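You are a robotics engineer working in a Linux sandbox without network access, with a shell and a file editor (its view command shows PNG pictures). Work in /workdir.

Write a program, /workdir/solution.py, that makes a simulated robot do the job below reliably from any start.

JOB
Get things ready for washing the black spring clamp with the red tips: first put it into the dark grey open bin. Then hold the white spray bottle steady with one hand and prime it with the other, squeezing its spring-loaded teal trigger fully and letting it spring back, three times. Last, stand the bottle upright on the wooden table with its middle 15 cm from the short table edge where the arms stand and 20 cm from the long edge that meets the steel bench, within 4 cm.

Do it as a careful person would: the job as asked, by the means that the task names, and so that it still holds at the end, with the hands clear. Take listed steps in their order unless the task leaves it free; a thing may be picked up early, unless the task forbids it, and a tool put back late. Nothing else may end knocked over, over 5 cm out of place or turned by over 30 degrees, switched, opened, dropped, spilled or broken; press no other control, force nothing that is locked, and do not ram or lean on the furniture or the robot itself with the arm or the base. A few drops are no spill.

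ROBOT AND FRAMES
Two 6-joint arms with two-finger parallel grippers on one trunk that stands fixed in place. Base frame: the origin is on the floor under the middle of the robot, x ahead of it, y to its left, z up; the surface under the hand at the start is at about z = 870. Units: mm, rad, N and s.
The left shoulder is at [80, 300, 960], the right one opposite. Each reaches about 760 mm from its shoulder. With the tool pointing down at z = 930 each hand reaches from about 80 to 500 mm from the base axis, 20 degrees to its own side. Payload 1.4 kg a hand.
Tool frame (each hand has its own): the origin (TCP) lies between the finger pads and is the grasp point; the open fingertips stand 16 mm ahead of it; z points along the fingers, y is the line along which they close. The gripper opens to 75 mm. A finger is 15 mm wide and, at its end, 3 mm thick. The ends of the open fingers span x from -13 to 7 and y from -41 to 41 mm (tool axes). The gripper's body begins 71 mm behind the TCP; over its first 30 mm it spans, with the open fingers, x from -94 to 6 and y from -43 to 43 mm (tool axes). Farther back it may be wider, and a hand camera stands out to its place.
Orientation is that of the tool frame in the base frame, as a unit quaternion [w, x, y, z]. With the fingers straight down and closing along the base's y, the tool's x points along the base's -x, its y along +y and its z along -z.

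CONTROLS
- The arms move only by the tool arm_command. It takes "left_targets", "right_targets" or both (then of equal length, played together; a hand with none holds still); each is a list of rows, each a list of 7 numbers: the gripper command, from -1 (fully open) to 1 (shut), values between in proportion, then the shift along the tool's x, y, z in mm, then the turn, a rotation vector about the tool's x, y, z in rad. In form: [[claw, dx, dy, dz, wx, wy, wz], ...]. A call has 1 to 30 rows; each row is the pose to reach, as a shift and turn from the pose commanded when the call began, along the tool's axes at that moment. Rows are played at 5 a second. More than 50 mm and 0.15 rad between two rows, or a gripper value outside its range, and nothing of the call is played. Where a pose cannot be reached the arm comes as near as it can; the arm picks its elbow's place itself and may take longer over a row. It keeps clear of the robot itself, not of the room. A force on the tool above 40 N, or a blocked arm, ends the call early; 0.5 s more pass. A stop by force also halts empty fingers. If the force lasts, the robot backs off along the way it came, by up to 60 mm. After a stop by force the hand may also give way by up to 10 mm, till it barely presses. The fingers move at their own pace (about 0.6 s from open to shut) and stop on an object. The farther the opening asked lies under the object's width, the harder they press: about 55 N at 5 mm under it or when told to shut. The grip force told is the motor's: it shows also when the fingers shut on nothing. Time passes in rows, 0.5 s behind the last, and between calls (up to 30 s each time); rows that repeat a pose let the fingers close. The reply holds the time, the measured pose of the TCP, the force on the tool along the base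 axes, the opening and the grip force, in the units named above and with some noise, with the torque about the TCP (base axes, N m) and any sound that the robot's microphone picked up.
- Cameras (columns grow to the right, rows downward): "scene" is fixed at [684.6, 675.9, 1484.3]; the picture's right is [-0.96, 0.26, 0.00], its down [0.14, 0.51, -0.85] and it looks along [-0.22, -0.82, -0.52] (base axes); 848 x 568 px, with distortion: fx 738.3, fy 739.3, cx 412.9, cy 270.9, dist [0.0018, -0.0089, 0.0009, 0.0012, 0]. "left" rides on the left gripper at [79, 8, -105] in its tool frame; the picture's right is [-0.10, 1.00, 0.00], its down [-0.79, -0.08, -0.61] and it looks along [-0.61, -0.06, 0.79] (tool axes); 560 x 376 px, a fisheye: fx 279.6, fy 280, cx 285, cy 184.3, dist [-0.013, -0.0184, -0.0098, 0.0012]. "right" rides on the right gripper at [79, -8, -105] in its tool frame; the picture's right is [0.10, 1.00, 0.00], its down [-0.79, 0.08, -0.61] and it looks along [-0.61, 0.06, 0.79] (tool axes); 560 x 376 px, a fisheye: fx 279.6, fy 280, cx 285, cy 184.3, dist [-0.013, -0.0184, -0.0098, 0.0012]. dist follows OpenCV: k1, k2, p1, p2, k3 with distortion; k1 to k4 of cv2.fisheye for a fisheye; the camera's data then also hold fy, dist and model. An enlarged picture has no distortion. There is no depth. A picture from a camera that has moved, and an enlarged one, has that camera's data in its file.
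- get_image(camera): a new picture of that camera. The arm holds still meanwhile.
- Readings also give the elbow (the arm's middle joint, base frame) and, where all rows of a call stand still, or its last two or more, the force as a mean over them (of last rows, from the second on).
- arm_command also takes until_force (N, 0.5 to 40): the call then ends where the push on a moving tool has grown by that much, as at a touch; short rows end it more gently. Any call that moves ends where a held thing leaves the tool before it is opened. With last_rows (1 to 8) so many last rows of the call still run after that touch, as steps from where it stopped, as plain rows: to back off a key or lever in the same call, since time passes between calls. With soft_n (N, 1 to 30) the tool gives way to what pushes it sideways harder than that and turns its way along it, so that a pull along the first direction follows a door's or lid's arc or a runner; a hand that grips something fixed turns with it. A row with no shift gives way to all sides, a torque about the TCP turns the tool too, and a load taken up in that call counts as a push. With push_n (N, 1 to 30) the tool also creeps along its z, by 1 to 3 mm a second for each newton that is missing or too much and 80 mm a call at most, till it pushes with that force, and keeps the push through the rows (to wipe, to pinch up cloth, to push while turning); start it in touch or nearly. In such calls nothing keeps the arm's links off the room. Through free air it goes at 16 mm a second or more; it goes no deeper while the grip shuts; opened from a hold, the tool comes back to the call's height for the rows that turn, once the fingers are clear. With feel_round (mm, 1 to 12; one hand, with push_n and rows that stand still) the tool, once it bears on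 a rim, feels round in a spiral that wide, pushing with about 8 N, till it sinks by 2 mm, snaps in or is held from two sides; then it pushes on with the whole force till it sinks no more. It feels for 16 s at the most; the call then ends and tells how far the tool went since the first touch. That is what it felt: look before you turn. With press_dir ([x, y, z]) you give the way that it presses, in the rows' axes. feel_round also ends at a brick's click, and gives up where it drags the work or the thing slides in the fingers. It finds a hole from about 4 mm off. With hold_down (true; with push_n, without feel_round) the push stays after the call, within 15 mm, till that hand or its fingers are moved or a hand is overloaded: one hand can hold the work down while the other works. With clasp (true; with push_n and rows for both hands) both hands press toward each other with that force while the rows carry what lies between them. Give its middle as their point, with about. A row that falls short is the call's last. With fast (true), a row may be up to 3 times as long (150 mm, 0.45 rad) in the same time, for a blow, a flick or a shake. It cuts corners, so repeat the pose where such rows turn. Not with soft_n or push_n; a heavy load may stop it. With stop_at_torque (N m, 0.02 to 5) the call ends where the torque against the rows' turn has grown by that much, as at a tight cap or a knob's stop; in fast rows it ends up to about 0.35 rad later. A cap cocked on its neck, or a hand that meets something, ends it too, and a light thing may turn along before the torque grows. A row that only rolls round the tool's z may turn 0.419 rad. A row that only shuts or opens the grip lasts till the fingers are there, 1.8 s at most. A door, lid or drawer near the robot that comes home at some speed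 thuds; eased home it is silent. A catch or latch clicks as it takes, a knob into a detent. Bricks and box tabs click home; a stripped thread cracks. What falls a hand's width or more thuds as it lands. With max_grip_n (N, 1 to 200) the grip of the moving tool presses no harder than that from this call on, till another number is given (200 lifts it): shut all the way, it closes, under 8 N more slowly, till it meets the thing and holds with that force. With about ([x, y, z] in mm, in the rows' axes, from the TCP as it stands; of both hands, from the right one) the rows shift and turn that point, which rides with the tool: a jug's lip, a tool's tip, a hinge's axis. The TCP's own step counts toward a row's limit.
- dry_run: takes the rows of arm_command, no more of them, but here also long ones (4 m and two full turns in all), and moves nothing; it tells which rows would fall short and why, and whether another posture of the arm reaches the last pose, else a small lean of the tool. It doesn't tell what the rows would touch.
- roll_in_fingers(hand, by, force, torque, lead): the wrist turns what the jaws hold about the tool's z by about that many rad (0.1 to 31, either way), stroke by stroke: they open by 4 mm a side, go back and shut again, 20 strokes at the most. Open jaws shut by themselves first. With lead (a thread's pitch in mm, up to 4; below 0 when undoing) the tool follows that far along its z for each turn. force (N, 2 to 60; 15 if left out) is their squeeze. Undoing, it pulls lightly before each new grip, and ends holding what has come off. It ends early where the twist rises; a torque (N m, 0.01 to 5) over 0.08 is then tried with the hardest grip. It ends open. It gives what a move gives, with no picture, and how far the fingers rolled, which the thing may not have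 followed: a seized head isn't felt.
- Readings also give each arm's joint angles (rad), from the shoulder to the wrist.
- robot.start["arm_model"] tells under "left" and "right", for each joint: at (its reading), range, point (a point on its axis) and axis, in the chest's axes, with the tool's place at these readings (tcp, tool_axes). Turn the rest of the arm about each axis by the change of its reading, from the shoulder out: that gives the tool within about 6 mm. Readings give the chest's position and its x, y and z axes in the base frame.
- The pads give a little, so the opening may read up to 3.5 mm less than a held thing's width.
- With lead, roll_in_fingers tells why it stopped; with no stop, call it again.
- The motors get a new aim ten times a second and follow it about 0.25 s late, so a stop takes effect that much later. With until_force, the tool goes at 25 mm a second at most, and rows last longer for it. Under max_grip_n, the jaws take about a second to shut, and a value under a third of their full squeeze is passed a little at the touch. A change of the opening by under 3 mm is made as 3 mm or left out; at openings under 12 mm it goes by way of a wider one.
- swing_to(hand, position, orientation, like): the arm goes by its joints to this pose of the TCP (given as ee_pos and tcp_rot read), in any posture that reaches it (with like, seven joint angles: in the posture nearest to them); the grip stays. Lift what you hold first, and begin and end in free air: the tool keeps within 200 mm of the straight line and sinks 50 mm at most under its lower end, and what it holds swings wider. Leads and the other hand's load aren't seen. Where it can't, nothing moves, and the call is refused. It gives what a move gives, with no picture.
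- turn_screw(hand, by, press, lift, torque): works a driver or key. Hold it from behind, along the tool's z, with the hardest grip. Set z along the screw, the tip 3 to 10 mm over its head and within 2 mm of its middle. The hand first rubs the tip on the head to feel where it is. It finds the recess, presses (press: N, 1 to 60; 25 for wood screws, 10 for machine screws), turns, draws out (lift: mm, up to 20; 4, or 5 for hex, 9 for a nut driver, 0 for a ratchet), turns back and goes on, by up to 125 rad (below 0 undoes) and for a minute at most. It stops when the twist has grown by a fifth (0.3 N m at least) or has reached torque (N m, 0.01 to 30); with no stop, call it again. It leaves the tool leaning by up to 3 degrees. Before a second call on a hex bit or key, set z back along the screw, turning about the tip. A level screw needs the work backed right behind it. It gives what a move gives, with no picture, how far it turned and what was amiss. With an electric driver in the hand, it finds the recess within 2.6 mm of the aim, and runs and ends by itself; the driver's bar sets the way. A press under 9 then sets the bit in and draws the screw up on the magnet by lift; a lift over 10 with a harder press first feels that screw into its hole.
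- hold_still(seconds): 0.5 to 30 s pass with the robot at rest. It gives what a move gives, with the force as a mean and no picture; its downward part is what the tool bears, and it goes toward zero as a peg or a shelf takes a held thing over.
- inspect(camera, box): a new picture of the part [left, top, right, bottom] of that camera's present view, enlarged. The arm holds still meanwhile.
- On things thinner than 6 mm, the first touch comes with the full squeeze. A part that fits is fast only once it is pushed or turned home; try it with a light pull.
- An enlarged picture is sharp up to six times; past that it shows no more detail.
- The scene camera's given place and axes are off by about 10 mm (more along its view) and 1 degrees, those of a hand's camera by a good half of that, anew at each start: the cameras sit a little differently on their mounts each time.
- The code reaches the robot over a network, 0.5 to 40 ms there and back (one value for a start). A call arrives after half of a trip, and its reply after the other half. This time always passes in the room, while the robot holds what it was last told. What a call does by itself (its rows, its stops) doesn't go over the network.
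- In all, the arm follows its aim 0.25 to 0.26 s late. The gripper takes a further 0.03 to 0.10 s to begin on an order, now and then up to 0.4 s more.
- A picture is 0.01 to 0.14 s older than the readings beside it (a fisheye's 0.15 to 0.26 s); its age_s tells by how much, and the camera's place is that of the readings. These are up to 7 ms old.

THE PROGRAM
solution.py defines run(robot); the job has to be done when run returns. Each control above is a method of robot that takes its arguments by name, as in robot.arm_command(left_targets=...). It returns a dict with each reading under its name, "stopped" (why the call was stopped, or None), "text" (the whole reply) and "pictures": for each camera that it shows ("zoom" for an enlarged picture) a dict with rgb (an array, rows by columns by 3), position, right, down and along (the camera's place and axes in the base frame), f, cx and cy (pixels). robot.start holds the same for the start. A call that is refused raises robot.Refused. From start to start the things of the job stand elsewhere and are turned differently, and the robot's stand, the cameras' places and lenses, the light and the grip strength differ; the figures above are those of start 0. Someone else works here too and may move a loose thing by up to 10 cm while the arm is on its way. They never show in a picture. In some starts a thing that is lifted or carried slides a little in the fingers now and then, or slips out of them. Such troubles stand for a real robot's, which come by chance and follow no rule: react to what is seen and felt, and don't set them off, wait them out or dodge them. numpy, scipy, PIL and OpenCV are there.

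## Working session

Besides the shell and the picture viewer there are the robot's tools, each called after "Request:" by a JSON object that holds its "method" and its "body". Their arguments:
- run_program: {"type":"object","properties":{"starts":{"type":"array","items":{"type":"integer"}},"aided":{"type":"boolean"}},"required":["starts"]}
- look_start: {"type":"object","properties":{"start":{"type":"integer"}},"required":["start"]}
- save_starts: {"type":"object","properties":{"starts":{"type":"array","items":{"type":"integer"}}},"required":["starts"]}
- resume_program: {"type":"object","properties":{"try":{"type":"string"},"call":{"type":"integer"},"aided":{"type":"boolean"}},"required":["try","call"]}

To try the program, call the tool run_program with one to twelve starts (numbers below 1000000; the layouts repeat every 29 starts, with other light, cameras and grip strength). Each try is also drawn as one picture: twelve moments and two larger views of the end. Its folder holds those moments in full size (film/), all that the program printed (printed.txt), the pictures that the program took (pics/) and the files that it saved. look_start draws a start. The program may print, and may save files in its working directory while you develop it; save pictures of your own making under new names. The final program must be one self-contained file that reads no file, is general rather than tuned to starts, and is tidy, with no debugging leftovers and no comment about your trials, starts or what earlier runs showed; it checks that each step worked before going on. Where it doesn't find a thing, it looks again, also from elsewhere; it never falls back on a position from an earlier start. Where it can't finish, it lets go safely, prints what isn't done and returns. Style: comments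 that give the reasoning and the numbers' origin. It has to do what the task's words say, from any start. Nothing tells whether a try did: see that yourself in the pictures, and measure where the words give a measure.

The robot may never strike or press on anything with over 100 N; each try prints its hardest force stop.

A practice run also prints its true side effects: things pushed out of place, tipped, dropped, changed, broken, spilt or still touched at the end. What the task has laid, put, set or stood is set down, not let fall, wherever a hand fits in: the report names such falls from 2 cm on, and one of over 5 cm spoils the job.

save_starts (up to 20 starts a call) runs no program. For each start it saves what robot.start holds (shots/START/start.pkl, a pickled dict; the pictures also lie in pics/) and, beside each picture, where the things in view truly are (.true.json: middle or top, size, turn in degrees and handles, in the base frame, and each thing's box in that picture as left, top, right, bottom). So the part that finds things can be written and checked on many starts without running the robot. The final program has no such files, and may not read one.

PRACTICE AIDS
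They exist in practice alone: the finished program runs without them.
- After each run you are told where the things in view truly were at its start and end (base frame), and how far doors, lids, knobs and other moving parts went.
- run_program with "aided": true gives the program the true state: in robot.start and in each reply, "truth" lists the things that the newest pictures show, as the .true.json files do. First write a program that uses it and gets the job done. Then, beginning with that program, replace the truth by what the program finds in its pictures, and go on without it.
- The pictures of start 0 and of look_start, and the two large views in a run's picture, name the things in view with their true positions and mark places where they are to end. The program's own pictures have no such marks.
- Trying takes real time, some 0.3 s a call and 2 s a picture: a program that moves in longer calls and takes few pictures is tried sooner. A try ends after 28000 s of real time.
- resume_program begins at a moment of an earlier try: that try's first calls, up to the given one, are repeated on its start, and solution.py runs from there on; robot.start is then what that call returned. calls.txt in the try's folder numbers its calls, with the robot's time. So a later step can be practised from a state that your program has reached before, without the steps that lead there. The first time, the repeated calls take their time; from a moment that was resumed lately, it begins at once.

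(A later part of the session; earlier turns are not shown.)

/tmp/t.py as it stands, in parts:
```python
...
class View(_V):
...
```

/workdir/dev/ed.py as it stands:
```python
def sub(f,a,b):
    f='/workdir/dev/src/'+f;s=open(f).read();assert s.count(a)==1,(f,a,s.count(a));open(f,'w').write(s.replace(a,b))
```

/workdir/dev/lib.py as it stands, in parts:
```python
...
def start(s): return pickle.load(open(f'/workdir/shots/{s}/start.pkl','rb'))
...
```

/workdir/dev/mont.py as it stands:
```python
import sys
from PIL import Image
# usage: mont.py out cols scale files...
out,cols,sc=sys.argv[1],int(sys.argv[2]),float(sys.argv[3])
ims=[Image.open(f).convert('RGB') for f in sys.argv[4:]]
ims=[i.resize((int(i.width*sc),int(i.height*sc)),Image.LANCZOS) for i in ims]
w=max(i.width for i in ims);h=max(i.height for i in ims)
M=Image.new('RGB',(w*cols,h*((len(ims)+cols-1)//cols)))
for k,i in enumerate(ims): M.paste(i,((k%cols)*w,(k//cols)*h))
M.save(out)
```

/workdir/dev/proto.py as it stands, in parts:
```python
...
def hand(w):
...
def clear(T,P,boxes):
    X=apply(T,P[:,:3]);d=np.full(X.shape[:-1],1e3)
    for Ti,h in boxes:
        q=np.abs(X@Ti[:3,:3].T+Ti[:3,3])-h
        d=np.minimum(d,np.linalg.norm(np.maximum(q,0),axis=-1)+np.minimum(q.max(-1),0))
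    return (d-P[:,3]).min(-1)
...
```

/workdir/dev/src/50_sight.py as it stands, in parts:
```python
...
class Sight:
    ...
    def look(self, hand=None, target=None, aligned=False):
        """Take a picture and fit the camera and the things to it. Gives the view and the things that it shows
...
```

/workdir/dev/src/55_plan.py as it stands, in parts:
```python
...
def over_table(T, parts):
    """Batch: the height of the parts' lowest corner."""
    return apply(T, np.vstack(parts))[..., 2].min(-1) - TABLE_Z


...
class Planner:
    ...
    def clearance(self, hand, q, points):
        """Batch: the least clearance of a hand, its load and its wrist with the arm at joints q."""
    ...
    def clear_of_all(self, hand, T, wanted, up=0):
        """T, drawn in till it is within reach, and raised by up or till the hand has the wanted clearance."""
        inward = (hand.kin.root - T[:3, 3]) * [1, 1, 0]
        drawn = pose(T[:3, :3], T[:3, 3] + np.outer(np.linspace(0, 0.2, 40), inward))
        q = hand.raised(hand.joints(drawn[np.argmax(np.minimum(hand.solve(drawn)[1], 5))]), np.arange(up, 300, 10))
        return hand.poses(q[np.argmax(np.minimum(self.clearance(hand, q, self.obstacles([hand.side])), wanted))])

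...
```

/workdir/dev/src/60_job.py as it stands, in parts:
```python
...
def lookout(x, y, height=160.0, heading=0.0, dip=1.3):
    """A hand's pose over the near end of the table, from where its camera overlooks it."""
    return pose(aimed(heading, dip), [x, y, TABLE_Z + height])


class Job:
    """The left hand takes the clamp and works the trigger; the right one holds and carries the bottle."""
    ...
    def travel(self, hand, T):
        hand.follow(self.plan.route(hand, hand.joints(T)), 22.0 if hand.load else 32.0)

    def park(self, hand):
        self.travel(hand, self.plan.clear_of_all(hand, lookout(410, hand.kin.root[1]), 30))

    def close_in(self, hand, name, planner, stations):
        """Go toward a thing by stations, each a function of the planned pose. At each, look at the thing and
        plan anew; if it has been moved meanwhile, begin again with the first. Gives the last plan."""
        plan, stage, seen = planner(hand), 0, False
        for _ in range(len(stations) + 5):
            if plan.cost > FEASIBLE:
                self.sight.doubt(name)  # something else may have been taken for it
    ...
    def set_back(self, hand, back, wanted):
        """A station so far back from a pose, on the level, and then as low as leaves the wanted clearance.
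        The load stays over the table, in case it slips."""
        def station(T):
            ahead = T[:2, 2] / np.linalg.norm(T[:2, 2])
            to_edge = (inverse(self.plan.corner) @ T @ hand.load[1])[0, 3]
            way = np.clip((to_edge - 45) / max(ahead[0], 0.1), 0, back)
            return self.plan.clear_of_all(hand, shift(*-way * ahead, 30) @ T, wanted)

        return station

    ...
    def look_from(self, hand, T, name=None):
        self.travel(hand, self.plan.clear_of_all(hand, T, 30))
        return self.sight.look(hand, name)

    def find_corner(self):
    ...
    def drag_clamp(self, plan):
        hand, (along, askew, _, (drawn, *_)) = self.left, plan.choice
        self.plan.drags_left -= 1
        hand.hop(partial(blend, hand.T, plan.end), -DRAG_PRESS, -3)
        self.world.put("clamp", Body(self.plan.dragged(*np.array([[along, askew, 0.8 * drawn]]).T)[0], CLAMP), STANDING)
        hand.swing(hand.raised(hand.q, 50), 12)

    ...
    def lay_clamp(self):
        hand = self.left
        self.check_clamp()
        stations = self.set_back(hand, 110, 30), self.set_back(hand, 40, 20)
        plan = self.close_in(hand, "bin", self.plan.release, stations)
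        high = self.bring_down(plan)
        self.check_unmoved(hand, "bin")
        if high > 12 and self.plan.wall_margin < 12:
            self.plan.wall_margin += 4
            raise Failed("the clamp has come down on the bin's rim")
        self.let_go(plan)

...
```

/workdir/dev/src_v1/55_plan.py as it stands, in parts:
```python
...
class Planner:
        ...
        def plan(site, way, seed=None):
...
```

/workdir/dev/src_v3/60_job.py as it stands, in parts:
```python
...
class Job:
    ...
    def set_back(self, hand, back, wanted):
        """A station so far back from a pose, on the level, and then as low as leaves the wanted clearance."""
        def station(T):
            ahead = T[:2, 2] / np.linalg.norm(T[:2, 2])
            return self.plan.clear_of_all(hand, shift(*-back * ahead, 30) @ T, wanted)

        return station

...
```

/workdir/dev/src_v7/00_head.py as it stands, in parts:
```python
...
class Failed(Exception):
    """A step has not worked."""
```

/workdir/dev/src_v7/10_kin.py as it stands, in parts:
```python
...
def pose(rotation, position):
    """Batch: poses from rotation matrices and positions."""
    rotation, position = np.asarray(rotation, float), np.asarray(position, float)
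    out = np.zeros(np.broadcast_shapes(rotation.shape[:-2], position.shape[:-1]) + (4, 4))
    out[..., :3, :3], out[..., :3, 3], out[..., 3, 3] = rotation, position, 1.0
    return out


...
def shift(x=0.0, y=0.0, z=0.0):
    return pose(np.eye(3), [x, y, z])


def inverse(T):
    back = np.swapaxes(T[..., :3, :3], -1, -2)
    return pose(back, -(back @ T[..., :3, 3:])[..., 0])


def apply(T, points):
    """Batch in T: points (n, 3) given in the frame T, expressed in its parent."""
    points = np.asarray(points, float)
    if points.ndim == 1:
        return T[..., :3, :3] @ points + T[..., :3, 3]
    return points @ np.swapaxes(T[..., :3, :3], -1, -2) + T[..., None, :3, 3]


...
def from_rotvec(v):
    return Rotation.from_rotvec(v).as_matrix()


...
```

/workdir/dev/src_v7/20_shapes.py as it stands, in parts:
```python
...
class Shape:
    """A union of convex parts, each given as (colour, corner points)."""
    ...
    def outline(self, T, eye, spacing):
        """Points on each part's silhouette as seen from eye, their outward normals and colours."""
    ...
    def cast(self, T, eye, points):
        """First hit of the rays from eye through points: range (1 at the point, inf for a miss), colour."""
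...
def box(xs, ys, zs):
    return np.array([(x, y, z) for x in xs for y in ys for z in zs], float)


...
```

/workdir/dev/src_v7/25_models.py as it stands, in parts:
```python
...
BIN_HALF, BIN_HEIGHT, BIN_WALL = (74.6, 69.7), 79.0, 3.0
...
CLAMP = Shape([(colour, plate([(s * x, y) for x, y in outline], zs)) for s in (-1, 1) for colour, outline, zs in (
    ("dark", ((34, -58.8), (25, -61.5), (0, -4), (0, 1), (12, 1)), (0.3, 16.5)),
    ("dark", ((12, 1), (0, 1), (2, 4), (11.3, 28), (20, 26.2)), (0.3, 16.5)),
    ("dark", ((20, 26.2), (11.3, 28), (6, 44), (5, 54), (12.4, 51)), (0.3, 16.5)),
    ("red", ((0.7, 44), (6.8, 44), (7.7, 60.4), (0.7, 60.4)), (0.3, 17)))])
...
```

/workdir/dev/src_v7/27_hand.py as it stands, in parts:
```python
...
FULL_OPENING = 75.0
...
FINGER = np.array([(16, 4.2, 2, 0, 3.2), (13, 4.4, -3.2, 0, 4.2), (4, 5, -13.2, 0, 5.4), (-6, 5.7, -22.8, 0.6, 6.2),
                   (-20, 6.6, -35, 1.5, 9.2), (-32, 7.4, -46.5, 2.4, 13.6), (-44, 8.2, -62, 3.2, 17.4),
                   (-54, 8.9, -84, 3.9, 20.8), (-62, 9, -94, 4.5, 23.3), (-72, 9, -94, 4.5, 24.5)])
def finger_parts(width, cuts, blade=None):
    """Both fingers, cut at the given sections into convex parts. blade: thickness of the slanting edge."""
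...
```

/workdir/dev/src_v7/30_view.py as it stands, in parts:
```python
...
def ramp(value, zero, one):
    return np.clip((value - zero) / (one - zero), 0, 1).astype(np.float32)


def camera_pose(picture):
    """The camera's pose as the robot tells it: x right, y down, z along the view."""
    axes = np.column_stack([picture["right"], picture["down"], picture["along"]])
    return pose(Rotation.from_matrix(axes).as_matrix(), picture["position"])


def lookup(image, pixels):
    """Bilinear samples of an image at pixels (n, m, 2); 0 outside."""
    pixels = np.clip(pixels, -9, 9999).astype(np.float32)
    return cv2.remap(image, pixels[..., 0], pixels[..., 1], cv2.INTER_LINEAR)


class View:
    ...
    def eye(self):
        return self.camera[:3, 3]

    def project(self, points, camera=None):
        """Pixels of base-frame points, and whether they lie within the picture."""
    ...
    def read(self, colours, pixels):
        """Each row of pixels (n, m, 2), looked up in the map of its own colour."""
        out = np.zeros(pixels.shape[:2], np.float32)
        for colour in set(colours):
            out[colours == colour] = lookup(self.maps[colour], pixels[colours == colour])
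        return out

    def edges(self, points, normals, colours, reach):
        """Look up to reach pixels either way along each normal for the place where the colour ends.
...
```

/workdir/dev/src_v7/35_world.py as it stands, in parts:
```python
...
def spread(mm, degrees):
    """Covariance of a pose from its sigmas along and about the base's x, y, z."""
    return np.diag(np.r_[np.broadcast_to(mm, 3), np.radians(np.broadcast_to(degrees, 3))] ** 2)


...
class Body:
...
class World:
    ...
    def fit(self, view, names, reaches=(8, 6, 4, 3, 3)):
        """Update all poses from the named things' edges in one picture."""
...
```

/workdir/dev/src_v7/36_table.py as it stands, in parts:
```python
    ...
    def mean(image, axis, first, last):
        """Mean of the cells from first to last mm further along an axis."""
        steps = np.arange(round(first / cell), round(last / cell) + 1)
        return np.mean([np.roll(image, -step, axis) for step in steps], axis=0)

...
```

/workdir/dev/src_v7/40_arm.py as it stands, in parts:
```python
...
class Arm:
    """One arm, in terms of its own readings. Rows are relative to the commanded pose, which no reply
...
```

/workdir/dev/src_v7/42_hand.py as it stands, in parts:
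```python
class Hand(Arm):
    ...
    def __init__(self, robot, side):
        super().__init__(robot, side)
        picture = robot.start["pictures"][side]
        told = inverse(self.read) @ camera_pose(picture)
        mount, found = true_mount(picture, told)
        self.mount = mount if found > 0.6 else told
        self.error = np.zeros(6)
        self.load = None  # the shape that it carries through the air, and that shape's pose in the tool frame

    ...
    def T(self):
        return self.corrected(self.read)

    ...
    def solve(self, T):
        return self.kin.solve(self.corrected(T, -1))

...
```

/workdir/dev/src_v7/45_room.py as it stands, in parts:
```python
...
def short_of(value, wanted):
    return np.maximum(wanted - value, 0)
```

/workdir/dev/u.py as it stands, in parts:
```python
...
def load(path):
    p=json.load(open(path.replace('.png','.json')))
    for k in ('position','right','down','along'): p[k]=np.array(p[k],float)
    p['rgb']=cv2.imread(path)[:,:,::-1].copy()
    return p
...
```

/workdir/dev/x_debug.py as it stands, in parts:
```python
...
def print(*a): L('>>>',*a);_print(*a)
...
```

View /tmp/m.png

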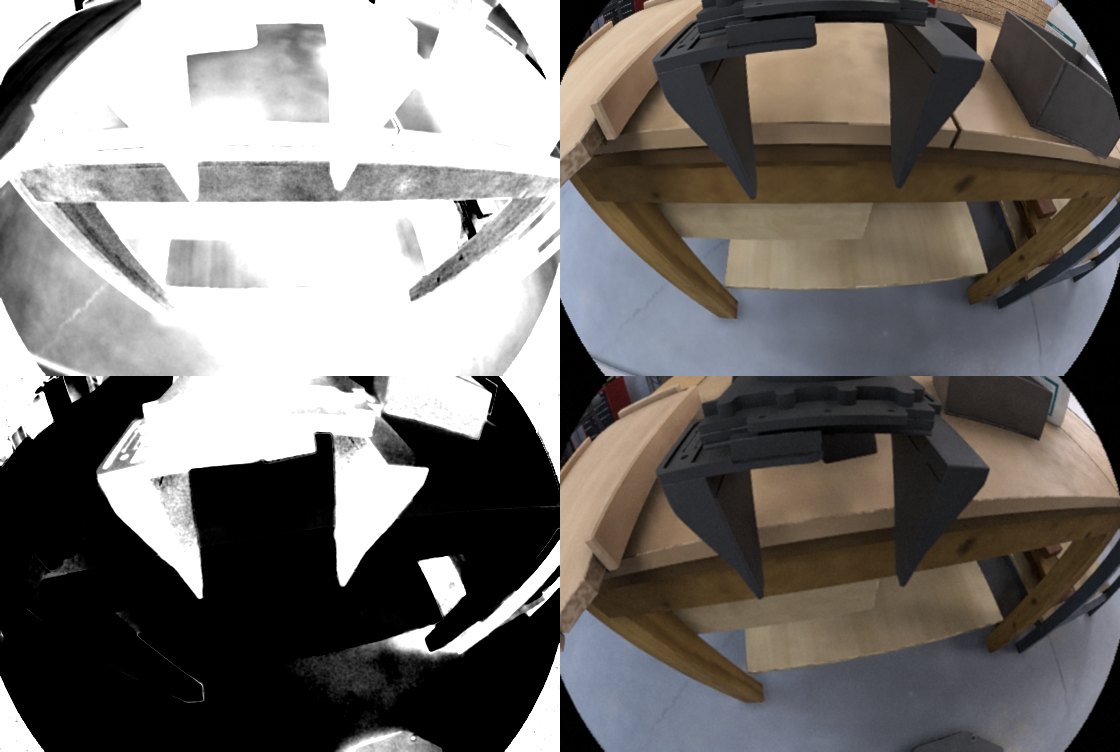

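```bash
cd /workdir; export OMP_NUM_THREADS=1; cat > dev/src/37_mount.py <<'E'


def fit_mount(picture, told, offset):
    """Fit a hand's camera to the open fingers' outline in its picture, beginning at an offset (mm) from its
    told place. Gives the share of that outline which was found, and the camera's pose in the tool frame."""
    camera = Body(shift(*offset) @ told)
    view = View(picture, camera, np.eye(4))
    fingers = Shape([("blind", part) for part in finger_parts(FULL_OPENING, range(len(FINGER)), blade=3)])
    # The fingers' own grey, from spots in their middle.
    spots = [(x, side * y, z) for side in (-1, 1)
             for x, y, z in ((3, 52, -45), (3, 50, -35), (3, 54, -50), (0, 45, -30))]
    grey = np.median(lookup(view.rgb, view.project(np.array(spots, float))[0][None])[0], axis=0)
    r, g, b = np.moveaxis(view.rgb, -1, 0)
    warmer = (r - b) / (r + b + 10) - (grey[0] - grey[2]) / (grey[0] + grey[2] + 10)
    view.maps["blind"] = ramp(g / grey[1], 2.1, 1.4) * ramp(warmer, 0.24, 0.12)
    prior, moved = np.linalg.inv(spread((5, 3.5, 5), 0.5)), np.r_[offset, np.zeros(3)]
    for reach in (26, 22, 18, 14, 10, 8, 6, 4, 3, 3):
        points, normals, colours = fingers.outline(np.eye(4), view.eye, 1.5)
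        keep = np.isinf(fingers.cast(np.eye(4), view.eye, points + 1.2 * normals)[0])
        keep &= np.where(points[:, 0] > -10, points[:, 2] > -60, points[:, 2] > -30)  # the rest is hidden
        points, normals = points[keep], normals[keep]
        miss, height, _ = view.edges(points, normals, colours[keep], reach)
        J = -np.c_[normals, np.cross(points - view.eye, normals)]
        weight = 0.6 * height / (1 + (miss / max(0.5, 0.16 * reach)) ** 2) ** 1.5
        step = np.linalg.solve(prior + J.T @ (weight[:, None] * J), J.T @ (weight * miss) - prior @ moved)
        moved += step
        camera.T = pose(from_rotvec(step[3:]) @ camera.T[:3, :3], camera.T[:3, 3] + step[:3])
    return np.mean((height > 0) & (abs(miss) < 0.7)), camera.T


def true_mount(picture, told):
    """Where a hand's camera really sits. Its told place is off by about 5 mm and may be by three times that, as
    much as the clamp is high. So the fit begins at one place after another, till the fingers' outline matches."""
    best = 0.6, told
    for offset in sorted(box((-12, 0, 12), (-7, 0, 7), (-12, 0, 12)), key=np.linalg.norm):
        best = max(best, fit_mount(picture, told, offset), key=lambda fit: fit[0])
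        if best[0] > 0.8:
            break
    return best[1]
E
cat > /tmp/e.py <<'E'
exec(open('/workdir/dev/ed.py').read())
sub('42_hand.py','''        told = inverse(self.read) @ camera_pose(picture)
        mount, found = true_mount(picture, told)
        self.mount = mount if found > 0.6 else told
''','''        self.mount = true_mount(picture, inverse(self.read) @ camera_pose(picture))
''')
E
python3 /tmp/e.py
cat > dev/t_mounts.py <<'E'
exec(open('/workdir/dev/lib.py').read())
class R: start=start(0)
told={s:inverse(Arm(R,s).read)@camera_pose(R.start['pictures'][s]) for s in('left','right')}
seen={};rng=np.random.default_rng(int(sys.argv[1]));log=[]
_f=fit_mount
def fit_mount(*a): r=_f(*a);log.append(r[0]);return r
for d in sorted(glob.glob('/workdir/runs/*_start*'))+glob.glob('/workdir/shots/*'):
    if glob.glob(d+'/pics/000_left.json') and glob.glob(d+'/pics/000_right.json'): seen.setdefault(d.split('start')[-1].split('/')[-1],d)
n=0;worst=[];t=time.time()
side=('left','right')[int(sys.argv[1])]
for s,d in seen.items():
    p=load(d+'/pics/000_%s.png'%side);log.clear();m=true_mount(p,told[side]);off=m[:3,3]-told[side][:3,3];n+=1
    if len(log)>1 or max(log)<.83: print(s,side,'tries',len(log),np.round(log[0],2),np.round(max(log),2),off.round())
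    # as if the told place were off by 2.5 times the usual
    e=rng.normal(0,1,3)*[12,7,12];log.clear();m2=true_mount(p,pose(told[side][:3,:3],m[:3,3]+e))
    tip=np.linalg.norm(apply(m2@inverse(m),[0,0,10])-[0,0,10]);worst.append(tip)
    if tip>3: print('  stress',s,e.round(),len(log),'%.2f tip %.1f'%(max(log),tip))
print(side,n,'stress tip median %.1f'%np.median(worst),'%.0fs'%(time.time()-t))
E
(timeout 550 python3 dev/t_mounts.py 0 > /tmp/a.txt 2>&1 &  timeout 550 python3 dev/t_mounts.py 1 > /tmp/b.txt 2>&1; wait); cat /tmp/a.txt /tmp/b.txt
```

```text
  stress 9 [-28.  -2. -15.] 27 0.10 tip 31.7
68 left tries 7 0.71 0.91 [13.  3. -9.]
51 left tries 6 0.51 0.92 [ 9.  0. -1.]
87 left tries 2 0.73 0.82 [ 9. -1. -3.]
120 left tries 6 0.58 0.92 [10.  0. -5.]
132 left tries 2 0.7 0.85 [ 12.   4. -10.]
157 left tries 3 0.21 0.88 [14. -2.  2.]
162 left tries 3 0.78 0.89 [10.  5. -7.]
170 left tries 3 0.73 0.91 [10.  6. -8.]
  stress 170 [-45.   2.  -0.] 27 0.12 tip 45.5
left 112 stress tip median 0.4 29s
  stress 3 [-33. -13.  -2.] 27 0.39 tip 35.5
72 right tries 27 0.65 0.66 [ 3.  1. -3.]
14 right tries 27 0.67 0.67 [-0.  2. -6.]
11 right tries 1 0.83 0.83 [-5.  0. -4.]
43 right tries 27 0.73 0.74 [-9.  4.  3.]
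123 right tries 3 0.78 0.9 [6. 0. 3.]
130 right tries 27 0.68 0.71 [-2.  2. -4.]
140 right tries 1 0.82 0.82 [-5.  8. -7.]
159 right tries 27 0.64 0.66 [ 0. -4. -6.]
  stress 159 [ -8.   2. -29.] 27 0.57 tip 30.7
169 right tries 1 0.81 0.81 [-13.   3.  10.]
right 112 stress tip median 0.4 35s
```

```bash
cd /workdir; export OMP_NUM_THREADS=1; cat > /tmp/e.py <<'E'
exec(open('/workdir/dev/ed.py').read())
sub('60_job.py','''        self.plan.drags_left -= 1
''','''        self.plan.drags_left -= 1
        self.plan.pinches_tried.clear()  # it will lie differently
''')
E
python3 /tmp/e.py; dev/build.sh; timeout 200 python3 dev/mc.py 5 6 2>&1 | tail -2
```

```text
built
5 5 ok fall 11 drags 1 carries 2 104s 
```

Request:
{"method": "run_program", "body": {"starts": [157,172,173,174,175,176,177,178]}}

```text
start 157: the program ran to its end; ended at 237 s after 89 calls; force stops 0; side effects: none; picture: runs/053_start157/film.png
truly, at the start (base frame, mm): spring clamp middle [691.0, 178.0, 879.0], turned 80.0 degrees; parts bin middle [522.0, 24.0, 910.0], turned -101.0 degrees; spray bottle middle [668.0, -120.0, 1005.0], turned 0.0 degrees; spray bottle trigger middle [631.0, -120.0, 1095.0], turned to -0.0 degrees (shut 0.0, open 20.0); work table middle [2000.0, 140.0, 435.0], turned 0.0 degrees; hold-down block middle [560.0, 183.0, 900.0], turned 10.0 degrees; routing jig middle [570.0, 555.0, 895.0], turned -2.0 degrees; hold-down block middle [750.0, 268.0, 900.0], turned 170.0 degrees; wood screw middle [812.0, -235.0, 873.0], turned 30.0 degrees; parts tub middle [795.0, 158.0, 895.0], turned 3.0 degrees; hex nut middle [820.0, -270.0, 874.0], turned 20.0 degrees; hex nut middle [817.0, -200.0, 874.0], turned 0.0 degrees
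truly, at the end (base frame, mm): spring clamp middle [533.0, 31.0, 883.0], turned 4.0 degrees; parts bin middle [522.0, 24.0, 910.0], turned -101.0 degrees; spray bottle middle [599.0, -201.0, 1005.0], turned 2.0 degrees; spray bottle trigger middle [562.0, -203.0, 1095.0], turned to -0.0 degrees (shut 0.0, open 20.0); work table middle [2000.0, 140.0, 435.0], turned 0.0 degrees; hold-down block middle [560.0, 183.0, 900.0], turned 10.0 degrees; routing jig middle [570.0, 555.0, 895.0], turned -2.0 degrees; hold-down block middle [750.0, 268.0, 900.0], turned 170.0 degrees; hex key middle [819.0, -336.0, 872.0], turned 0.0 degrees; wood screw middle [812.0, -235.0, 873.0], turned 30.0 degrees; parts tub middle [801.0, 157.0, 895.0], turned -1.0 degrees; hex nut middle [820.0, -270.0, 874.0], turned 20.0 degrees; hex nut middle [817.0, -200.0, 874.0], turned 0.0 degrees; wood screw middle [825.0, -360.0, 873.0], turned 4.0 degrees
truly, parts that move: spray bottle trigger turns from 0 (shut) to 20 (open) degrees: -0 at the start, -0 to 20 on the way, -0 at the end
Done: the clamp is in the bin, and the bottle is primed and stands in its place.

start 172: the program ran to its end; ended at 301 s after 119 calls; force stops 0; side effects: none; picture: runs/053_start172/film.png
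truly, at the start (base frame, mm): spring clamp middle [691.0, 264.0, 879.0], turned 80.0 degrees; parts bin middle [531.0, 28.0, 910.0], turned 99.0 degrees; spray bottle middle [668.0, -120.0, 1005.0], turned 0.0 degrees; spray bottle trigger middle [631.0, -120.0, 1095.0], turned to -0.0 degrees (shut 0.0, open 20.0); work table middle [2000.0, 140.0, 435.0], turned 0.0 degrees; hold-down block middle [560.0, 269.0, 900.0], turned 10.0 degrees; routing jig middle [570.0, 555.0, 895.0], turned -2.0 degrees; hold-down block middle [750.0, 354.0, 900.0], turned 170.0 degrees; parts tub middle [795.0, 244.0, 895.0], turned 3.0 degrees; hex key middle [819.0, -336.0, 872.0], turned 0.0 degrees; wood screw middle [812.0, -235.0, 873.0], turned 30.0 degrees; hex nut middle [820.0, -270.0, 874.0], turned 20.0 degrees; hex nut middle [817.0, -200.0, 874.0], turned 0.0 degrees; wood screw middle [825.0, -360.0, 873.0], turned 4.0 degrees
truly, at the end (base frame, mm): spring clamp middle [541.0, 29.0, 883.0], turned 10.0 degrees; parts bin middle [531.0, 28.0, 910.0], turned 99.0 degrees; spray bottle middle [604.0, -205.0, 1005.0], turned 2.0 degrees; spray bottle trigger middle [568.0, -207.0, 1095.0], turned to -0.0 degrees (shut 0.0, open 20.0); work table middle [2000.0, 140.0, 435.0], turned 0.0 degrees; hold-down block middle [560.0, 269.0, 900.0], turned 10.0 degrees; routing jig middle [570.0, 555.0, 895.0], turned -2.0 degrees; hold-down block middle [750.0, 354.0, 900.0], turned 170.0 degrees; parts tub middle [798.0, 243.0, 895.0], turned 0.0 degrees; hex key middle [819.0, -336.0, 872.0], turned 0.0 degrees; wood screw middle [812.0, -235.0, 873.0], turned 30.0 degrees; hex nut middle [820.0, -270.0, 874.0], turned 20.0 degrees; wood screw middle [825.0, -360.0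, 873.0], turned 4.0 degrees
truly, parts that move: spray bottle trigger turns from 0 (shut) to 20 (open) degrees: -0 at the start, -0 to 20 on the way, -0 at the end
Trouble: stopped in row 12 (right hand): the held thing left the tool; the commanded pose is now the measured one.
Trouble: stopped in row 12 (right hand): the held thing left the tool; the commanded pose is now the measured one.
Done: the clamp is in the bin, and the bottle is primed and stands in its place.

start 173: the program ran to its end; ended at 242 s after 91 calls; force stops 0; side effects: none; picture: runs/053_start173/film.png
truly, at the start (base frame, mm): spring clamp middle [725.0, 170.0, 879.0], turned 80.0 degrees; parts bin middle [572.0, 26.0, 910.0], turned -172.0 degrees; spray bottle middle [668.0, -170.0, 1005.0], turned 0.0 degrees; spray bottle trigger middle [631.0, -170.0, 1095.0], turned to -0.0 degrees (shut 0.0, open 20.0); work table middle [2000.0, 90.0, 435.0], turned 0.0 degrees; hold-down block middle [594.0, 175.0, 900.0], turned 10.0 degrees; routing jig middle [570.0, 505.0, 895.0], turned -2.0 degrees; hold-down block middle [784.0, 260.0, 900.0], turned 170.0 degrees; wood screw middle [812.0, -285.0, 873.0], turned 30.0 degrees; hex key middle [819.0, -386.0, 872.0], turned 0.0 degrees; hex nut middle [817.0, -250.0, 874.0], turned 0.0 degrees; hex nut middle [820.0, -320.0, 874.0], turned 20.0 degrees; wood screw middle [825.0, -410.0, 873.0], turned 4.0 degrees
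truly, at the end (base frame, mm): spring clamp middle [580.0, 29.0, 883.0], turned 17.0 degrees; parts bin middle [572.0, 27.0, 910.0], turned -172.0 degrees; spray bottle middle [609.0, -244.0, 1005.0], turned 6.0 degrees; spray bottle trigger middle [573.0, -247.0, 1095.0], turned to -0.0 degrees (shut 0.0, open 20.0); work table middle [2000.0, 90.0, 435.0], turned 0.0 degrees; hold-down block middle [594.0, 175.0, 900.0], turned 10.0 degrees; routing jig middle [570.0, 505.0, 895.0], turned -2.0 degrees; hold-down block middle [784.0, 260.0, 900.0], turned 170.0 degrees; wood screw middle [812.0, -285.0, 873.0], turned 30.0 degrees; hex nut middle [817.0, -250.0, 874.0], turned 0.0 degrees; hex key middle [819.0, -386.0, 872.0], turned 0.0 degrees; hex nut middle [820.0, -320.0, 874.0], turned 20.0 degrees
truly, parts that move: spray bottle trigger turns from 0 (shut) to 20 (open) degrees: -0 at the start, -0 to 20 on the way, -0 at the end
Done: the clamp is in the bin, and the bottle is primed and stands in its place.

start 174: the program ran to its end; ended at 255 s after 96 calls; force stops 0; side effects: none; picture: runs/053_start174/film.png
truly, at the start (base frame, mm): spring clamp middle [675.0, 61.0, 879.0], turned 20.0 degrees; parts bin middle [515.0, -19.0, 910.0], turned 97.0 degrees; spray bottle middle [668.0, -170.0, 1005.0], turned 0.0 degrees; spray bottle trigger middle [631.0, -170.0, 1095.0], turned to -0.0 degrees (shut 0.0, open 20.0); work table middle [2000.0, 90.0, 435.0], turned 0.0 degrees; hold-down block middle [560.0, 145.0, 900.0], turned 10.0 degrees; routing jig middle [570.0, 505.0, 895.0], turned -2.0 degrees; hold-down block middle [750.0, 230.0, 900.0], turned 170.0 degrees; wood screw middle [812.0, -285.0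, 873.0], turned 30.0 degrees; hex key middle [819.0, -386.0, 872.0], turned 0.0 degrees; hex nut middle [820.0, -320.0, 874.0], turned 20.0 degrees; hex nut middle [817.0, -250.0, 874.0], turned 0.0 degrees; parts tub middle [795.0, 120.0, 895.0], turned 3.0 degrees
truly, at the end (base frame, mm): spring clamp middle [531.0, -17.0, 883.0], turned 4.0 degrees; parts bin middle [515.0, -19.0, 910.0], turned 97.0 degrees; spray bottle middle [590.0, -255.0, 1005.0], turned 2.0 degrees; spray bottle trigger middle [553.0, -257.0, 1095.0], turned to -0.0 degrees (shut 0.0, open 20.0); work table middle [2000.0, 90.0, 435.0], turned 0.0 degrees; hold-down block middle [560.0, 145.0, 900.0], turned 10.0 degrees; routing jig middle [570.0, 505.0, 895.0], turned -2.0 degrees; hold-down block middle [750.0, 230.0, 900.0], turned 170.0 degrees; wood screw middle [812.0, -285.0, 873.0], turned 30.0 degrees; hex nut middle [817.0, -250.0, 874.0], turned 0.0 degrees; hex nut middle [820.0, -320.0, 874.0], turned 20.0 degrees; hex key middle [819.0, -386.0, 872.0], turned 0.0 degrees
truly, parts that move: spray bottle trigger turns from 0 (shut) to 20 (open) degrees: -0 at the start, -0 to 20 on the way, -0 at the end
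Done: the clamp is in the bin, and the bottle is primed and stands in its place.

start 175: the program ran to its end; ended at 365 s after 135 calls; force stops 0; side effects: none; picture: runs/053_start175/film.png
truly, at the start (base frame, mm): spring clamp middle [691.0, 160.0, 879.0], turned 80.0 degrees; parts bin middle [625.0, 18.0, 910.0], turned -92.0 degrees; spray bottle middle [668.0, -120.0, 1005.0], turned 0.0 degrees; spray bottle trigger middle [631.0, -120.0, 1095.0], turned to -0.0 degrees (shut 0.0, open 20.0); work table middle [2000.0, 140.0, 435.0], turned 0.0 degrees; hold-down block middle [560.0, 165.0, 900.0], turned 10.0 degrees; routing jig middle [570.0, 555.0, 895.0], turned -2.0 degrees; hold-down block middle [750.0, 250.0, 900.0], turned 170.0 degrees; hex key middle [819.0, -336.0, 872.0], turned 0.0 degrees; parts tub middle [795.0, 140.0, 895.0], turned 3.0 degrees; hex nut middle [817.0, -200.0, 874.0], turned 0.0 degrees; wood screw middle [825.0, -360.0, 873.0], turned 4.0 degrees
truly, at the end (base frame, mm): spring clamp middle [641.0, 17.0, 883.0], turned 3.0 degrees; parts bin middle [624.0, 18.0, 910.0], turned -91.0 degrees; spray bottle middle [598.0, -203.0, 1005.0], turned 2.0 degrees; spray bottle trigger middle [562.0, -204.0, 1095.0], turned to -0.0 degrees (shut 0.0, open 20.0); work table middle [2000.0, 140.0, 435.0], turned 0.0 degrees; hold-down block middle [560.0, 165.0, 900.0], turned 10.0 degrees; routing jig middle [570.0, 555.0, 895.0], turned -2.0 degrees; hold-down block middle [750.0, 250.0, 900.0], turned 170.0 degrees; hex key middle [819.0, -336.0, 872.0], turned 0.0 degrees; wood screw middle [812.0, -235.0, 873.0], turned 30.0 degrees; hex nut middle [820.0, -270.0, 874.0], turned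 20.0 degrees; hex nut middle [817.0, -200.0, 874.0], turned 0.0 degrees
truly, parts that move: spray bottle trigger turns from 0 (shut) to 20 (open) degrees: -0 at the start, -0 to 20 on the way, -0 at the end
Trouble: stopped in row 9 (left hand): the held thing left the tool; the commanded pose is now the measured one.
Trouble: stopped in row 9 (right hand): the held thing left the tool; the commanded pose is now the measured one.
Done: the clamp is in the bin, and the bottle is primed and stands in its place.

start 176: the program ran to its end; ended at 238 s after 91 calls; force stops 0; side effects: none; picture: runs/053_start176/film.png
truly, at the start (base frame, mm): spring clamp middle [739.0, 220.0, 879.0], turned 80.0 degrees; parts bin middle [655.0, 3.0, 910.0], turned 5.0 degrees; spray bottle middle [668.0, -120.0, 1005.0], turned 0.0 degrees; spray bottle trigger middle [631.0, -120.0, 1095.0], turned to -0.0 degrees (shut 0.0, open 20.0); work table middle [2000.0, 140.0, 435.0], turned 0.0 degrees; hold-down block middle [608.0, 225.0, 900.0], turned 10.0 degrees; routing jig middle [570.0, 555.0, 895.0], turned -2.0 degrees; hold-down block middle [798.0, 310.0, 900.0], turned 170.0 degrees; hex key middle [819.0, -336.0, 872.0], turned 0.0 degrees; wood screw middle [812.0, -235.0, 873.0], turned 30.0 degrees; hex nut middle [820.0, -270.0, 874.0], turned 20.0 degrees; hex nut middle [817.0, -200.0, 874.0], turned 0.0 degrees; wood screw middle [825.0, -360.0, 873.0], turned 4.0 degrees
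truly, at the end (base frame, mm): spring clamp middle [656.0, -10.0, 883.0], turned 94.0 degrees; parts bin middle [655.0, 3.0, 910.0], turned 5.0 degrees; spray bottle middle [596.0, -201.0, 1005.0], turned 4.0 degrees; spray bottle trigger middle [559.0, -203.0, 1095.0], turned to -0.0 degrees (shut 0.0, open 20.0); work table middle [2000.0, 140.0, 435.0], turned 0.0 degrees; hold-down block middle [608.0, 225.0, 900.0], turned 10.0 degrees; routing jig middle [570.0, 555.0, 895.0], turned -2.0 degrees; hold-down block middle [798.0, 310.0, 900.0], turned 170.0 degrees; hex key middle [819.0, -336.0, 872.0], turned 0.0 degrees; wood screw middle [812.0, -235.0, 873.0], turned 30.0 degrees; hex nut middle [820.0, -270.0, 874.0], turned 20.0 degrees; hex nut middle [817.0, -200.0, 874.0], turned 0.0 degrees
truly, parts that move: spray bottle trigger turns from 0 (shut) to 20 (open) degrees: -0 at the start, -0 to 20 on the way, -0 at the end
Done: the clamp is in the bin, and the bottle is primed and stands in its place.

start 177: the program ran to its end; ended at 829 s after 282 calls; force stops 0; side effects: spring clamp on the floor; picture: runs/053_start177/film.png
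truly, at the start (base frame, mm): spring clamp middle [691.0, 270.0, 879.0], turned 80.0 degrees; parts bin middle [563.0, 101.0, 910.0], turned -136.0 degrees; spray bottle middle [668.0, -120.0, 1005.0], turned 0.0 degrees; spray bottle trigger middle [631.0, -120.0, 1095.0], turned to -0.0 degrees (shut 0.0, open 20.0); work table middle [2000.0, 140.0, 435.0], turned 0.0 degrees; hold-down block middle [560.0, 275.0, 900.0], turned 10.0 degrees; routing jig middle [570.0, 555.0, 895.0], turned -2.0 degrees; hold-down block middle [750.0, 360.0, 900.0], turned 170.0 degrees; parts tub middle [795.0, 250.0, 895.0], turned 3.0 degrees; hex key middle [819.0, -336.0, 872.0], turned 0.0 degrees; wood screw middle [812.0, -235.0, 873.0], turned 30.0 degrees; hex nut middle [820.0, -270.0, 874.0], turned 20.0 degrees; hex nut middle [817.0, -200.0, 874.0], turned 0.0 degrees; wood screw middle [825.0, -360.0, 873.0], turned 4.0 degrees
truly, at the end (base frame, mm): spring clamp middle [280.0, 215.0, 24.0], turned 102.0 degrees; parts bin middle [559.0, 43.0, 910.0], turned -135.0 degrees; spray bottle middle [668.0, -120.0, 1005.0], turned 0.0 degrees; spray bottle trigger middle [631.0, -120.0, 1095.0], turned to -0.0 degrees (shut 0.0, open 20.0); work table middle [2000.0, 140.0, 435.0], turned 0.0 degrees; hold-down block middle [570.0, 277.0, 900.0], turned 11.0 degrees; routing jig middle [570.0, 555.0, 895.0], turned -2.0 degrees; hold-down block middle [750.0, 360.0, 900.0], turned 170.0 degrees; parts tub middle [803.0, 248.0, 895.0], turned -3.0 degrees; hex key middle [819.0, -336.0, 872.0], turned 0.0 degrees; wood screw middle [812.0, -235.0, 873.0], turned 30.0 degrees; hex nut middle [820.0, -270.0, 874.0], turned 20.0 degrees; hex nut middle [817.0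, -200.0, 874.0], turned 0.0 degrees
truly, parts that move: spray bottle trigger turns from 0 (shut) to 20 (open) degrees: -0 at the start, -0 to -0 on the way, -0 at the end
Trouble: the clamp has come down on the bin's rim.
Trouble: stopped in row 11 (left hand): the held thing left the tool; the commanded pose is now the measured one.
Trouble: the clamp is nowhere to be seen.
Trouble: the clamp is nowhere to be seen.
Trouble: the clamp is not where it was.
Trouble: the clamp is nowhere to be seen.
Trouble: the clamp is nowhere to be seen.
Trouble: the clamp is nowhere to be seen.
Trouble: the clamp is nowhere to be seen.
Trouble: the clamp is nowhere to be seen.
Not done: putting the clamp into the bin; priming the bottle; standing the bottle in its place.

start 178: the program ran to its end; ended at 219 s after 82 calls; force stops 0; side effects: none; picture: runs/053_start178/film.png
truly, at the start (base frame, mm): spring clamp middle [741.0, 270.0, 879.0], turned 80.0 degrees; parts bin middle [674.0, 130.0, 910.0], turned 3.0 degrees; spray bottle middle [668.0, -70.0, 1005.0], turned 0.0 degrees; spray bottle trigger middle [631.0, -70.0, 1095.0], turned to -0.0 degrees (shut 0.0, open 20.0); work table middle [2000.0, 190.0, 435.0], turned 0.0 degrees; hold-down block middle [610.0, 275.0, 900.0], turned 10.0 degrees; routing jig middle [570.0, 605.0, 895.0], turned -2.0 degrees; hold-down block middle [800.0, 360.0, 900.0], turned 170.0 degrees; hex key middle [819.0, -286.0, 872.0], turned 0.0 degrees; wood screw middle [825.0, -310.0, 873.0], turned 4.0 degrees; hex nut middle [820.0, -220.0, 874.0], turned 20.0 degrees; wood screw middle [812.0, -185.0, 873.0], turned 30.0 degrees; hex nut middle [817.0, -150.0, 874.0], turned 0.0 degrees; parts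 tub middle [845.0, 250.0, 895.0], turned 3.0 degrees
truly, at the end (base frame, mm): spring clamp middle [681.0, 124.0, 883.0], turned 94.0 degrees; parts bin middle [674.0, 130.0, 910.0], turned 3.0 degrees; spray bottle middle [595.0, -149.0, 1005.0], turned 1.0 degrees; spray bottle trigger middle [558.0, -149.0, 1095.0], turned to -0.0 degrees (shut 0.0, open 20.0); work table middle [2000.0, 190.0, 435.0], turned 0.0 degrees; hold-down block middle [610.0, 275.0, 900.0], turned 10.0 degrees; routing jig middle [570.0, 605.0, 895.0], turned -2.0 degrees; hold-down block middle [800.0, 360.0, 900.0], turned 170.0 degrees; hex key middle [819.0, -286.0, 872.0], turned 0.0 degrees; wood screw middle [825.0, -310.0, 873.0], turned 4.0 degrees; hex nut middle [820.0, -220.0, 874.0], turned 20.0 degrees; wood screw middle [812.0, -185.0, 873.0], turned 30.0 degrees
truly, parts that move: spray bottle trigger turns from 0 (shut) to 20 (open) degrees: -0 at the start, -0 to 20 on the way, -0 at the end
Done: the clamp is in the bin, and the bottle is primed and stands in its place.
```

```bash
cd /workdir; cut -c1-190 runs/053_start177/log.txt | grep -v "^   r #" | sed 's/ miss .*F / F /' | sed -n '/PINCH_CLAMP/,/UNLOAD/p' | head -50
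```

```text
PINCH_CLAMP
   l #20 grip [ 0. 40.] w 44.1 gf 36.0 shift [ 0.7  0.9 -0.9] [ 0.  -0.1  0.2] R [409.0, -298.9, 1036.4]
   l #21 move 63 [686 281 949|152 49 180] F [ 1. -0. -3.] w 44.1
LAY_CLAMP
 load 7 - [-0.5 -1.4  2.1] [ 3.4  2.5 -8.1] w 44.1 [702 273 937|64 -4 -1]
 release 2 fall 29 [553 98 922|-134 22 -171] [-1.  4.  2.] [ 43.  66. -22.]
   l #24 move 299 [482 74 1030|-130 25 -160] F [-2.  0. -0.] w 42.7
 load 8 - [-0.1  0.1 -0.6] [-0.3 -1.5  0.4] w 42.7 [495 78 1012|131 15 20]
 look 9 left bin bo 78/176 bi 98/406 tu 91/47 bl? 100/24 bl 100/80 err [ 2.2 -0.2  1.2] [ 3.  -1.9 -1.3] [567 104 870|44 -0 0]
 release 2 fall 26 [552 96 918|-132 25 -170] [-0.  3.  2.] [ 48.  63. -20.]
   l #27 move 58 [518 80 993|-129 26 -165] F [-5.  3. -1.] w 42.7
 load 10 - [ 0.5 -0.   0.9] [ 2.4  1.1 -1.9] w 42.7 [530 86 976|132 8 19]
 look 11 left bin bo 91/91 bi 93/244 tu 92/59 bl 98/37 bl 93/69 err [ 1.5 -1.3  0.4] [ 2.9 -1.8 -1.9] [567 104 870|44 -0 0]
 release 2 fall 23 [552 96 914|-129 26 -171] [-0.  3.  2.] [ 52.  63. -17.]
   l #30 move 41 [553 95 1001|-125 28 -161] F [-6.  3. -4.] w 42.7
   l #31 move 8 [552 96 994|-125 28 -161] F [ 1. -0. -0.] w 42.7
   l #32 move 8 [553 94 1001|-125 28 -161] F [-2.  1. -1.] w 42.7
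   l #33 move 8 [552 94 993|-125 27 -161] F [ 5. -2.  1.] w 42.7
   l #34 move 64 [554 95 929|-128 26 -169] F [-3.  2.  1.] w 40.9
 look 12 left bin bi 97/274 tu? 0/8 bl? 0/19 bl? 44/11 err [ 0.6 -0.4  0.1] [ 3.  -1.4 -1.4] [567 106 870|46 -0 0]
>>> Trouble: the clamp has come down on the bin's rim.
RECOVER
   l #36 grip [ 0. 40.] w 40.9 gf 33.3 shift [ 0.   0.  -0.1] [0. 0. 0.] R [408.8, -299.0, 1036.8]
   l #37 move 71 [551 94 999|-124 27 -161] F [-0.  1. -2.] w 40.9
 look 13 scene None bo 95/74 bi 79/85 tu 80/125 bl 100/30  
   l #40 move 248 [411 299 1031|-180 16 -180] F [ 4. -1.  2.] w 40.2
 look 14 scene None bo 97/74 bi 84/151 tu 96/138 bl 100/67 bl 100/65  
BIN_CLAMP
LAY_CLAMP
 load 15 - [-1.1  0.4 -1.7] [-1.9  2.7  2.3] w 40.2 [419 300 1010|89 -3 33]
 release 0 fall 42 [549 106 938|-134 10 -167] [-3. 11.  2.] [ 14.  73. -52.]
   STOPPED stopped in row 11 (left hand): the held thing left the tool; the commanded pose is now the measured one
   TEXT heard: thud, thud {}
>>> Trouble: stopped in row 11 (left hand): the held thing left the tool; the commanded pose is now the measured one.
RECOVER
   l #45 grip [ 0. 40.] w 0.0 gf 45.5 shift [-0.1  0.2  0.1] [0.1 0.  0. ] R [409.1, -299.6, 1036.2]
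UNLOAD
```

```bash
cd /workdir; for f in $(grep -l "bin's rim" runs/0[45]*/log.txt); do echo $f; grep -B12 "bin's rim" $f | grep -E "release|move|look" | tail -7 | sed 's/ miss .*F / F /' | grep -E "release|move [0-9][0-9] |look" | tail -4 | cut -c1-110; done; n=$(grep -B1 "bin's rim" runs/051_start164/log.txt | head -1 | awk '{print $2}'); python3 dev/mont.py /tmp/m.jpg 3 0.7 runs/053_start177/ov11.jpg runs/053_start177/ov12.jpg runs/051_start164/ov$(printf %02d $n).jpg
```

```text
runs/043_start121/log.txt
 release 10 fall 22 [604 -55 909|150 50 -165] [ 1.  7. 20.] [-17.  38. -12.]
   l #74 move 40 [604 -56 995|150 58 -165] F [-5.  3. -2.] w 49.5
   l #77 move 51 [615 -63 947|149 56 -166] F [-3.  2.  3.] w 49.0
 look 27 left bin bo 56/45 bi 90/80 err [-10.9 -16.5  17.9] [-6.8 -3.1 -6.4] [612 -44 870|150 -0 -0]
runs/043_start124/log.txt
 release 4 fall 34 [522 -7 920|-125 10 -165] [-6. 11.  2.] [ 29.  72. -56.]
   l #53 move 41 [524 -7 1006|-123 10 -155] F [ 0. -1.  0.] w 48.6
   l #54 move 72 [527 -10 935|-124 10 -162] F [ 0. -0.  3.] w 48.3
 look 24 left bin bo 76/183 bi 99/280 err [-1.9  4.8 -8.2] [ 1.5  2.2 -0.1] [531 10 870|98 0 0]
runs/047_start140/log.txt
 release 8 fall 9 [539 56 900|-165 32 -176] [-1. -9.  2.] [33. 58. -7.]
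   l #45 move 43 [540 54 986|-161 38 -168] F [-5.  3. -3.] w 46.5
   l #46 move 63 [547 52 923|-164 35 -173] F [-6.  2.  3.] w 46.2
 look 18 left bin bo 75/97 tu? 12/24 bl 69/37 bl 100/33 bi 95/251 err [-5.6 -1.8  0.7] [ 2.6 -2.1 -1.6] [549 6
runs/049_start152/log.txt
 release 9 fall 55 [676 36 938|177 57 -172] [ 0.  9. 48.] [11. 32. -5.]
   l #28 move 46 [673 37 1024|-177 64 -165] F [-4.  1. -1.] w 42.2
   l #29 move 68 [680 35 956|179 59 -170] F [-0.  0.  2.] w 42.2
 look 12 left bin bo 75/228 bi 92/217 tu 99/153 bl 94/43 err [-1.1 14.7  3.2] [-1.5 -2.  -0.3] [701 27 870|-2 
runs/051_start164/log.txt
 release 7 fall 35 [683 63 920|169 49 -174] [ 0.  4. 30.] [ 1. 41. -5.]
   l #27 move 42 [682 62 1006|171 57 -171] F [-9.  4. -3.] w 44.2
   l #28 move 49 [698 58 960|170 56 -172] F [-4.  1.  2.] w 44.2
 look 12 left bin bo 66/257 bi 91/244 bl? 0/3 err [  3.3  -2.7 -12. ] [ 2.5  0.8 -2.1] [698 63 870|170 -0 0]
runs/053_start177/log.txt
 release 2 fall 23 [552 96 914|-129 26 -171] [-0.  3.  2.] [ 52.  63. -17.]
   l #30 move 41 [553 95 1001|-125 28 -161] F [-6.  3. -4.] w 42.7
   l #34 move 64 [554 95 929|-128 26 -169] F [-3.  2.  1.] w 40.9
 look 12 left bin bi 97/274 tu? 0/8 bl? 0/19 bl? 44/11 err [ 0.6 -0.4  0.1] [ 3.  -1.4 -1.4] [567 106 870|46 -
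```

View /tmp/m.jpg

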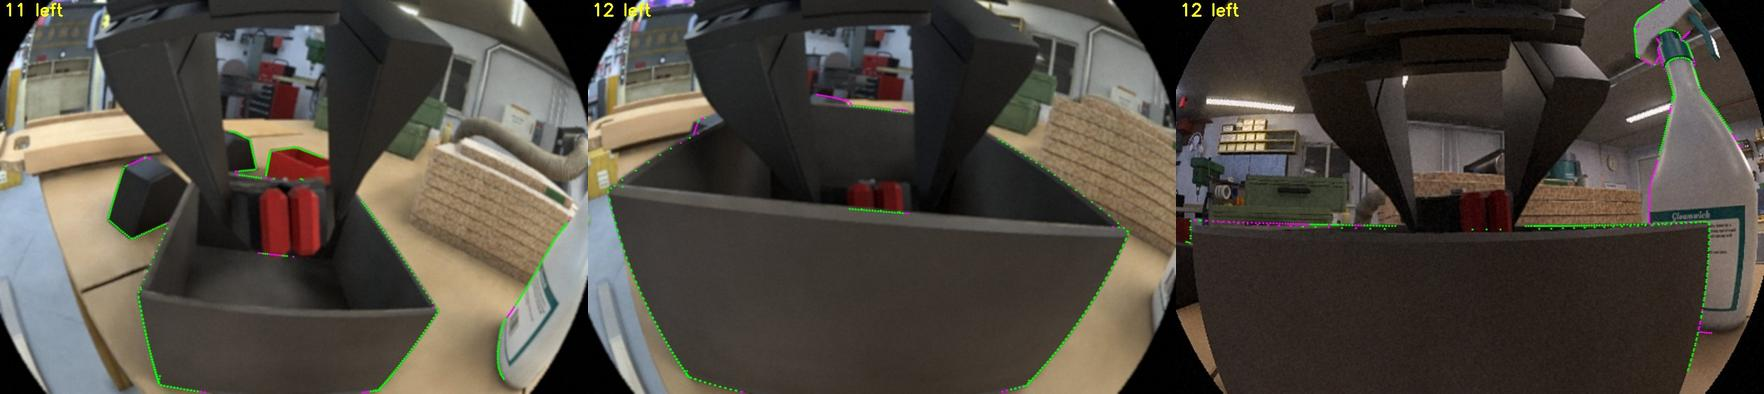

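```bash
cd /workdir; export OMP_NUM_THREADS=1; cat > /tmp/e.py <<'E'
exec(open('/workdir/dev/ed.py').read())
sub('60_job.py','''    def park(self, hand):
        self.travel(hand, self.plan.clear_of_all(hand, lookout(410, hand.kin.root[1]), 30))
''','''    def park(self, hand):
        """Draw a hand back off the table, unless it holds something that could fall to the floor there."""
        if not hand.load:
            self.travel(hand, self.plan.clear_of_all(hand, lookout(410, hand.kin.root[1]), 30))

    def leeway(self, hand, T):
        """How far a hand may go back from T. Its load stays 45 mm within the table's edge, in case it slips."""
        return (inverse(self.plan.corner) @ T @ hand.load[1])[0, 3] - 45 if hand.load else np.inf
''')
sub('60_job.py','''        """A station so far back from a pose, on the level, and then as low as leaves the wanted clearance.
        The load stays over the table, in case it slips."""
''','''        """A station so far back from a pose, on the level, and then as low as leaves the wanted clearance."""
''')
sub('60_job.py','''            to_edge = (inverse(self.plan.corner) @ T @ hand.load[1])[0, 3]
            way = np.clip((to_edge - 45) / max(ahead[0], 0.1), 0, back)
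''','''            way = np.clip(self.leeway(hand, T) / max(ahead[0], 0.1), 0, back)
''')
sub('60_job.py','''        self.travel(hand, self.plan.clear_of_all(hand, T, 30))
        return self.sight.look(hand, name)
''','''        self.travel(hand, self.plan.clear_of_all(hand, shift(x=short_of(self.leeway(hand, T), 0)) @ T, 30))
        return self.sight.look(hand, name)
''')
sub('60_job.py','''        if high > 12 and self.plan.wall_margin < 12:
''','''        # A hand that stays high with the clamp within 20 mm of the bin's floor has only met that floor early.
        over_floor = over_table(hand.T @ hand.load[1], CLAMP.corners) - BIN_WALL
        if high > 12 and over_floor > 20 and self.plan.wall_margin < 12:
''')
E
python3 /tmp/e.py; grep -n "def short_of" -A3 dev/src/*.py; grep -n "^def shift" -A2 dev/src/*.py; cat > dev/x_rim.py <<'E'

# forced: a rim failure once, after which the bin has to be sought with the clamp in hand
_lg=Job.let_go;_once=[]
def _let_go(s,plan):
    if not _once:
        _once.append(1);raise Failed('forced')
    _lg(s,plan)
Job.let_go=_let_go
_sk=Job.seek
def _seek(s,name):
    if name=='bin' and s.left.load and len(_once)==1:
        _once.append(2);s.sight.known.discard('bin');lk=s.sight.look
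        def blind_once(*a,**k):
            s.sight.look=lk;return None,set()
        s.sight.look=blind_once
    _sk(s,name)
Job.seek=_seek
E
dev/build.sh dev/x_rim.py
```

```text
dev/src/45_room.py:74:def short_of(value, wanted):
dev/src/45_room.py-75-    return np.maximum(wanted - value, 0)
dev/src/10_kin.py:25:def shift(x=0.0, y=0.0, z=0.0):
dev/src/10_kin.py-26-    return pose(np.eye(3), [x, y, z])
dev/src/10_kin.py-27-
built
```

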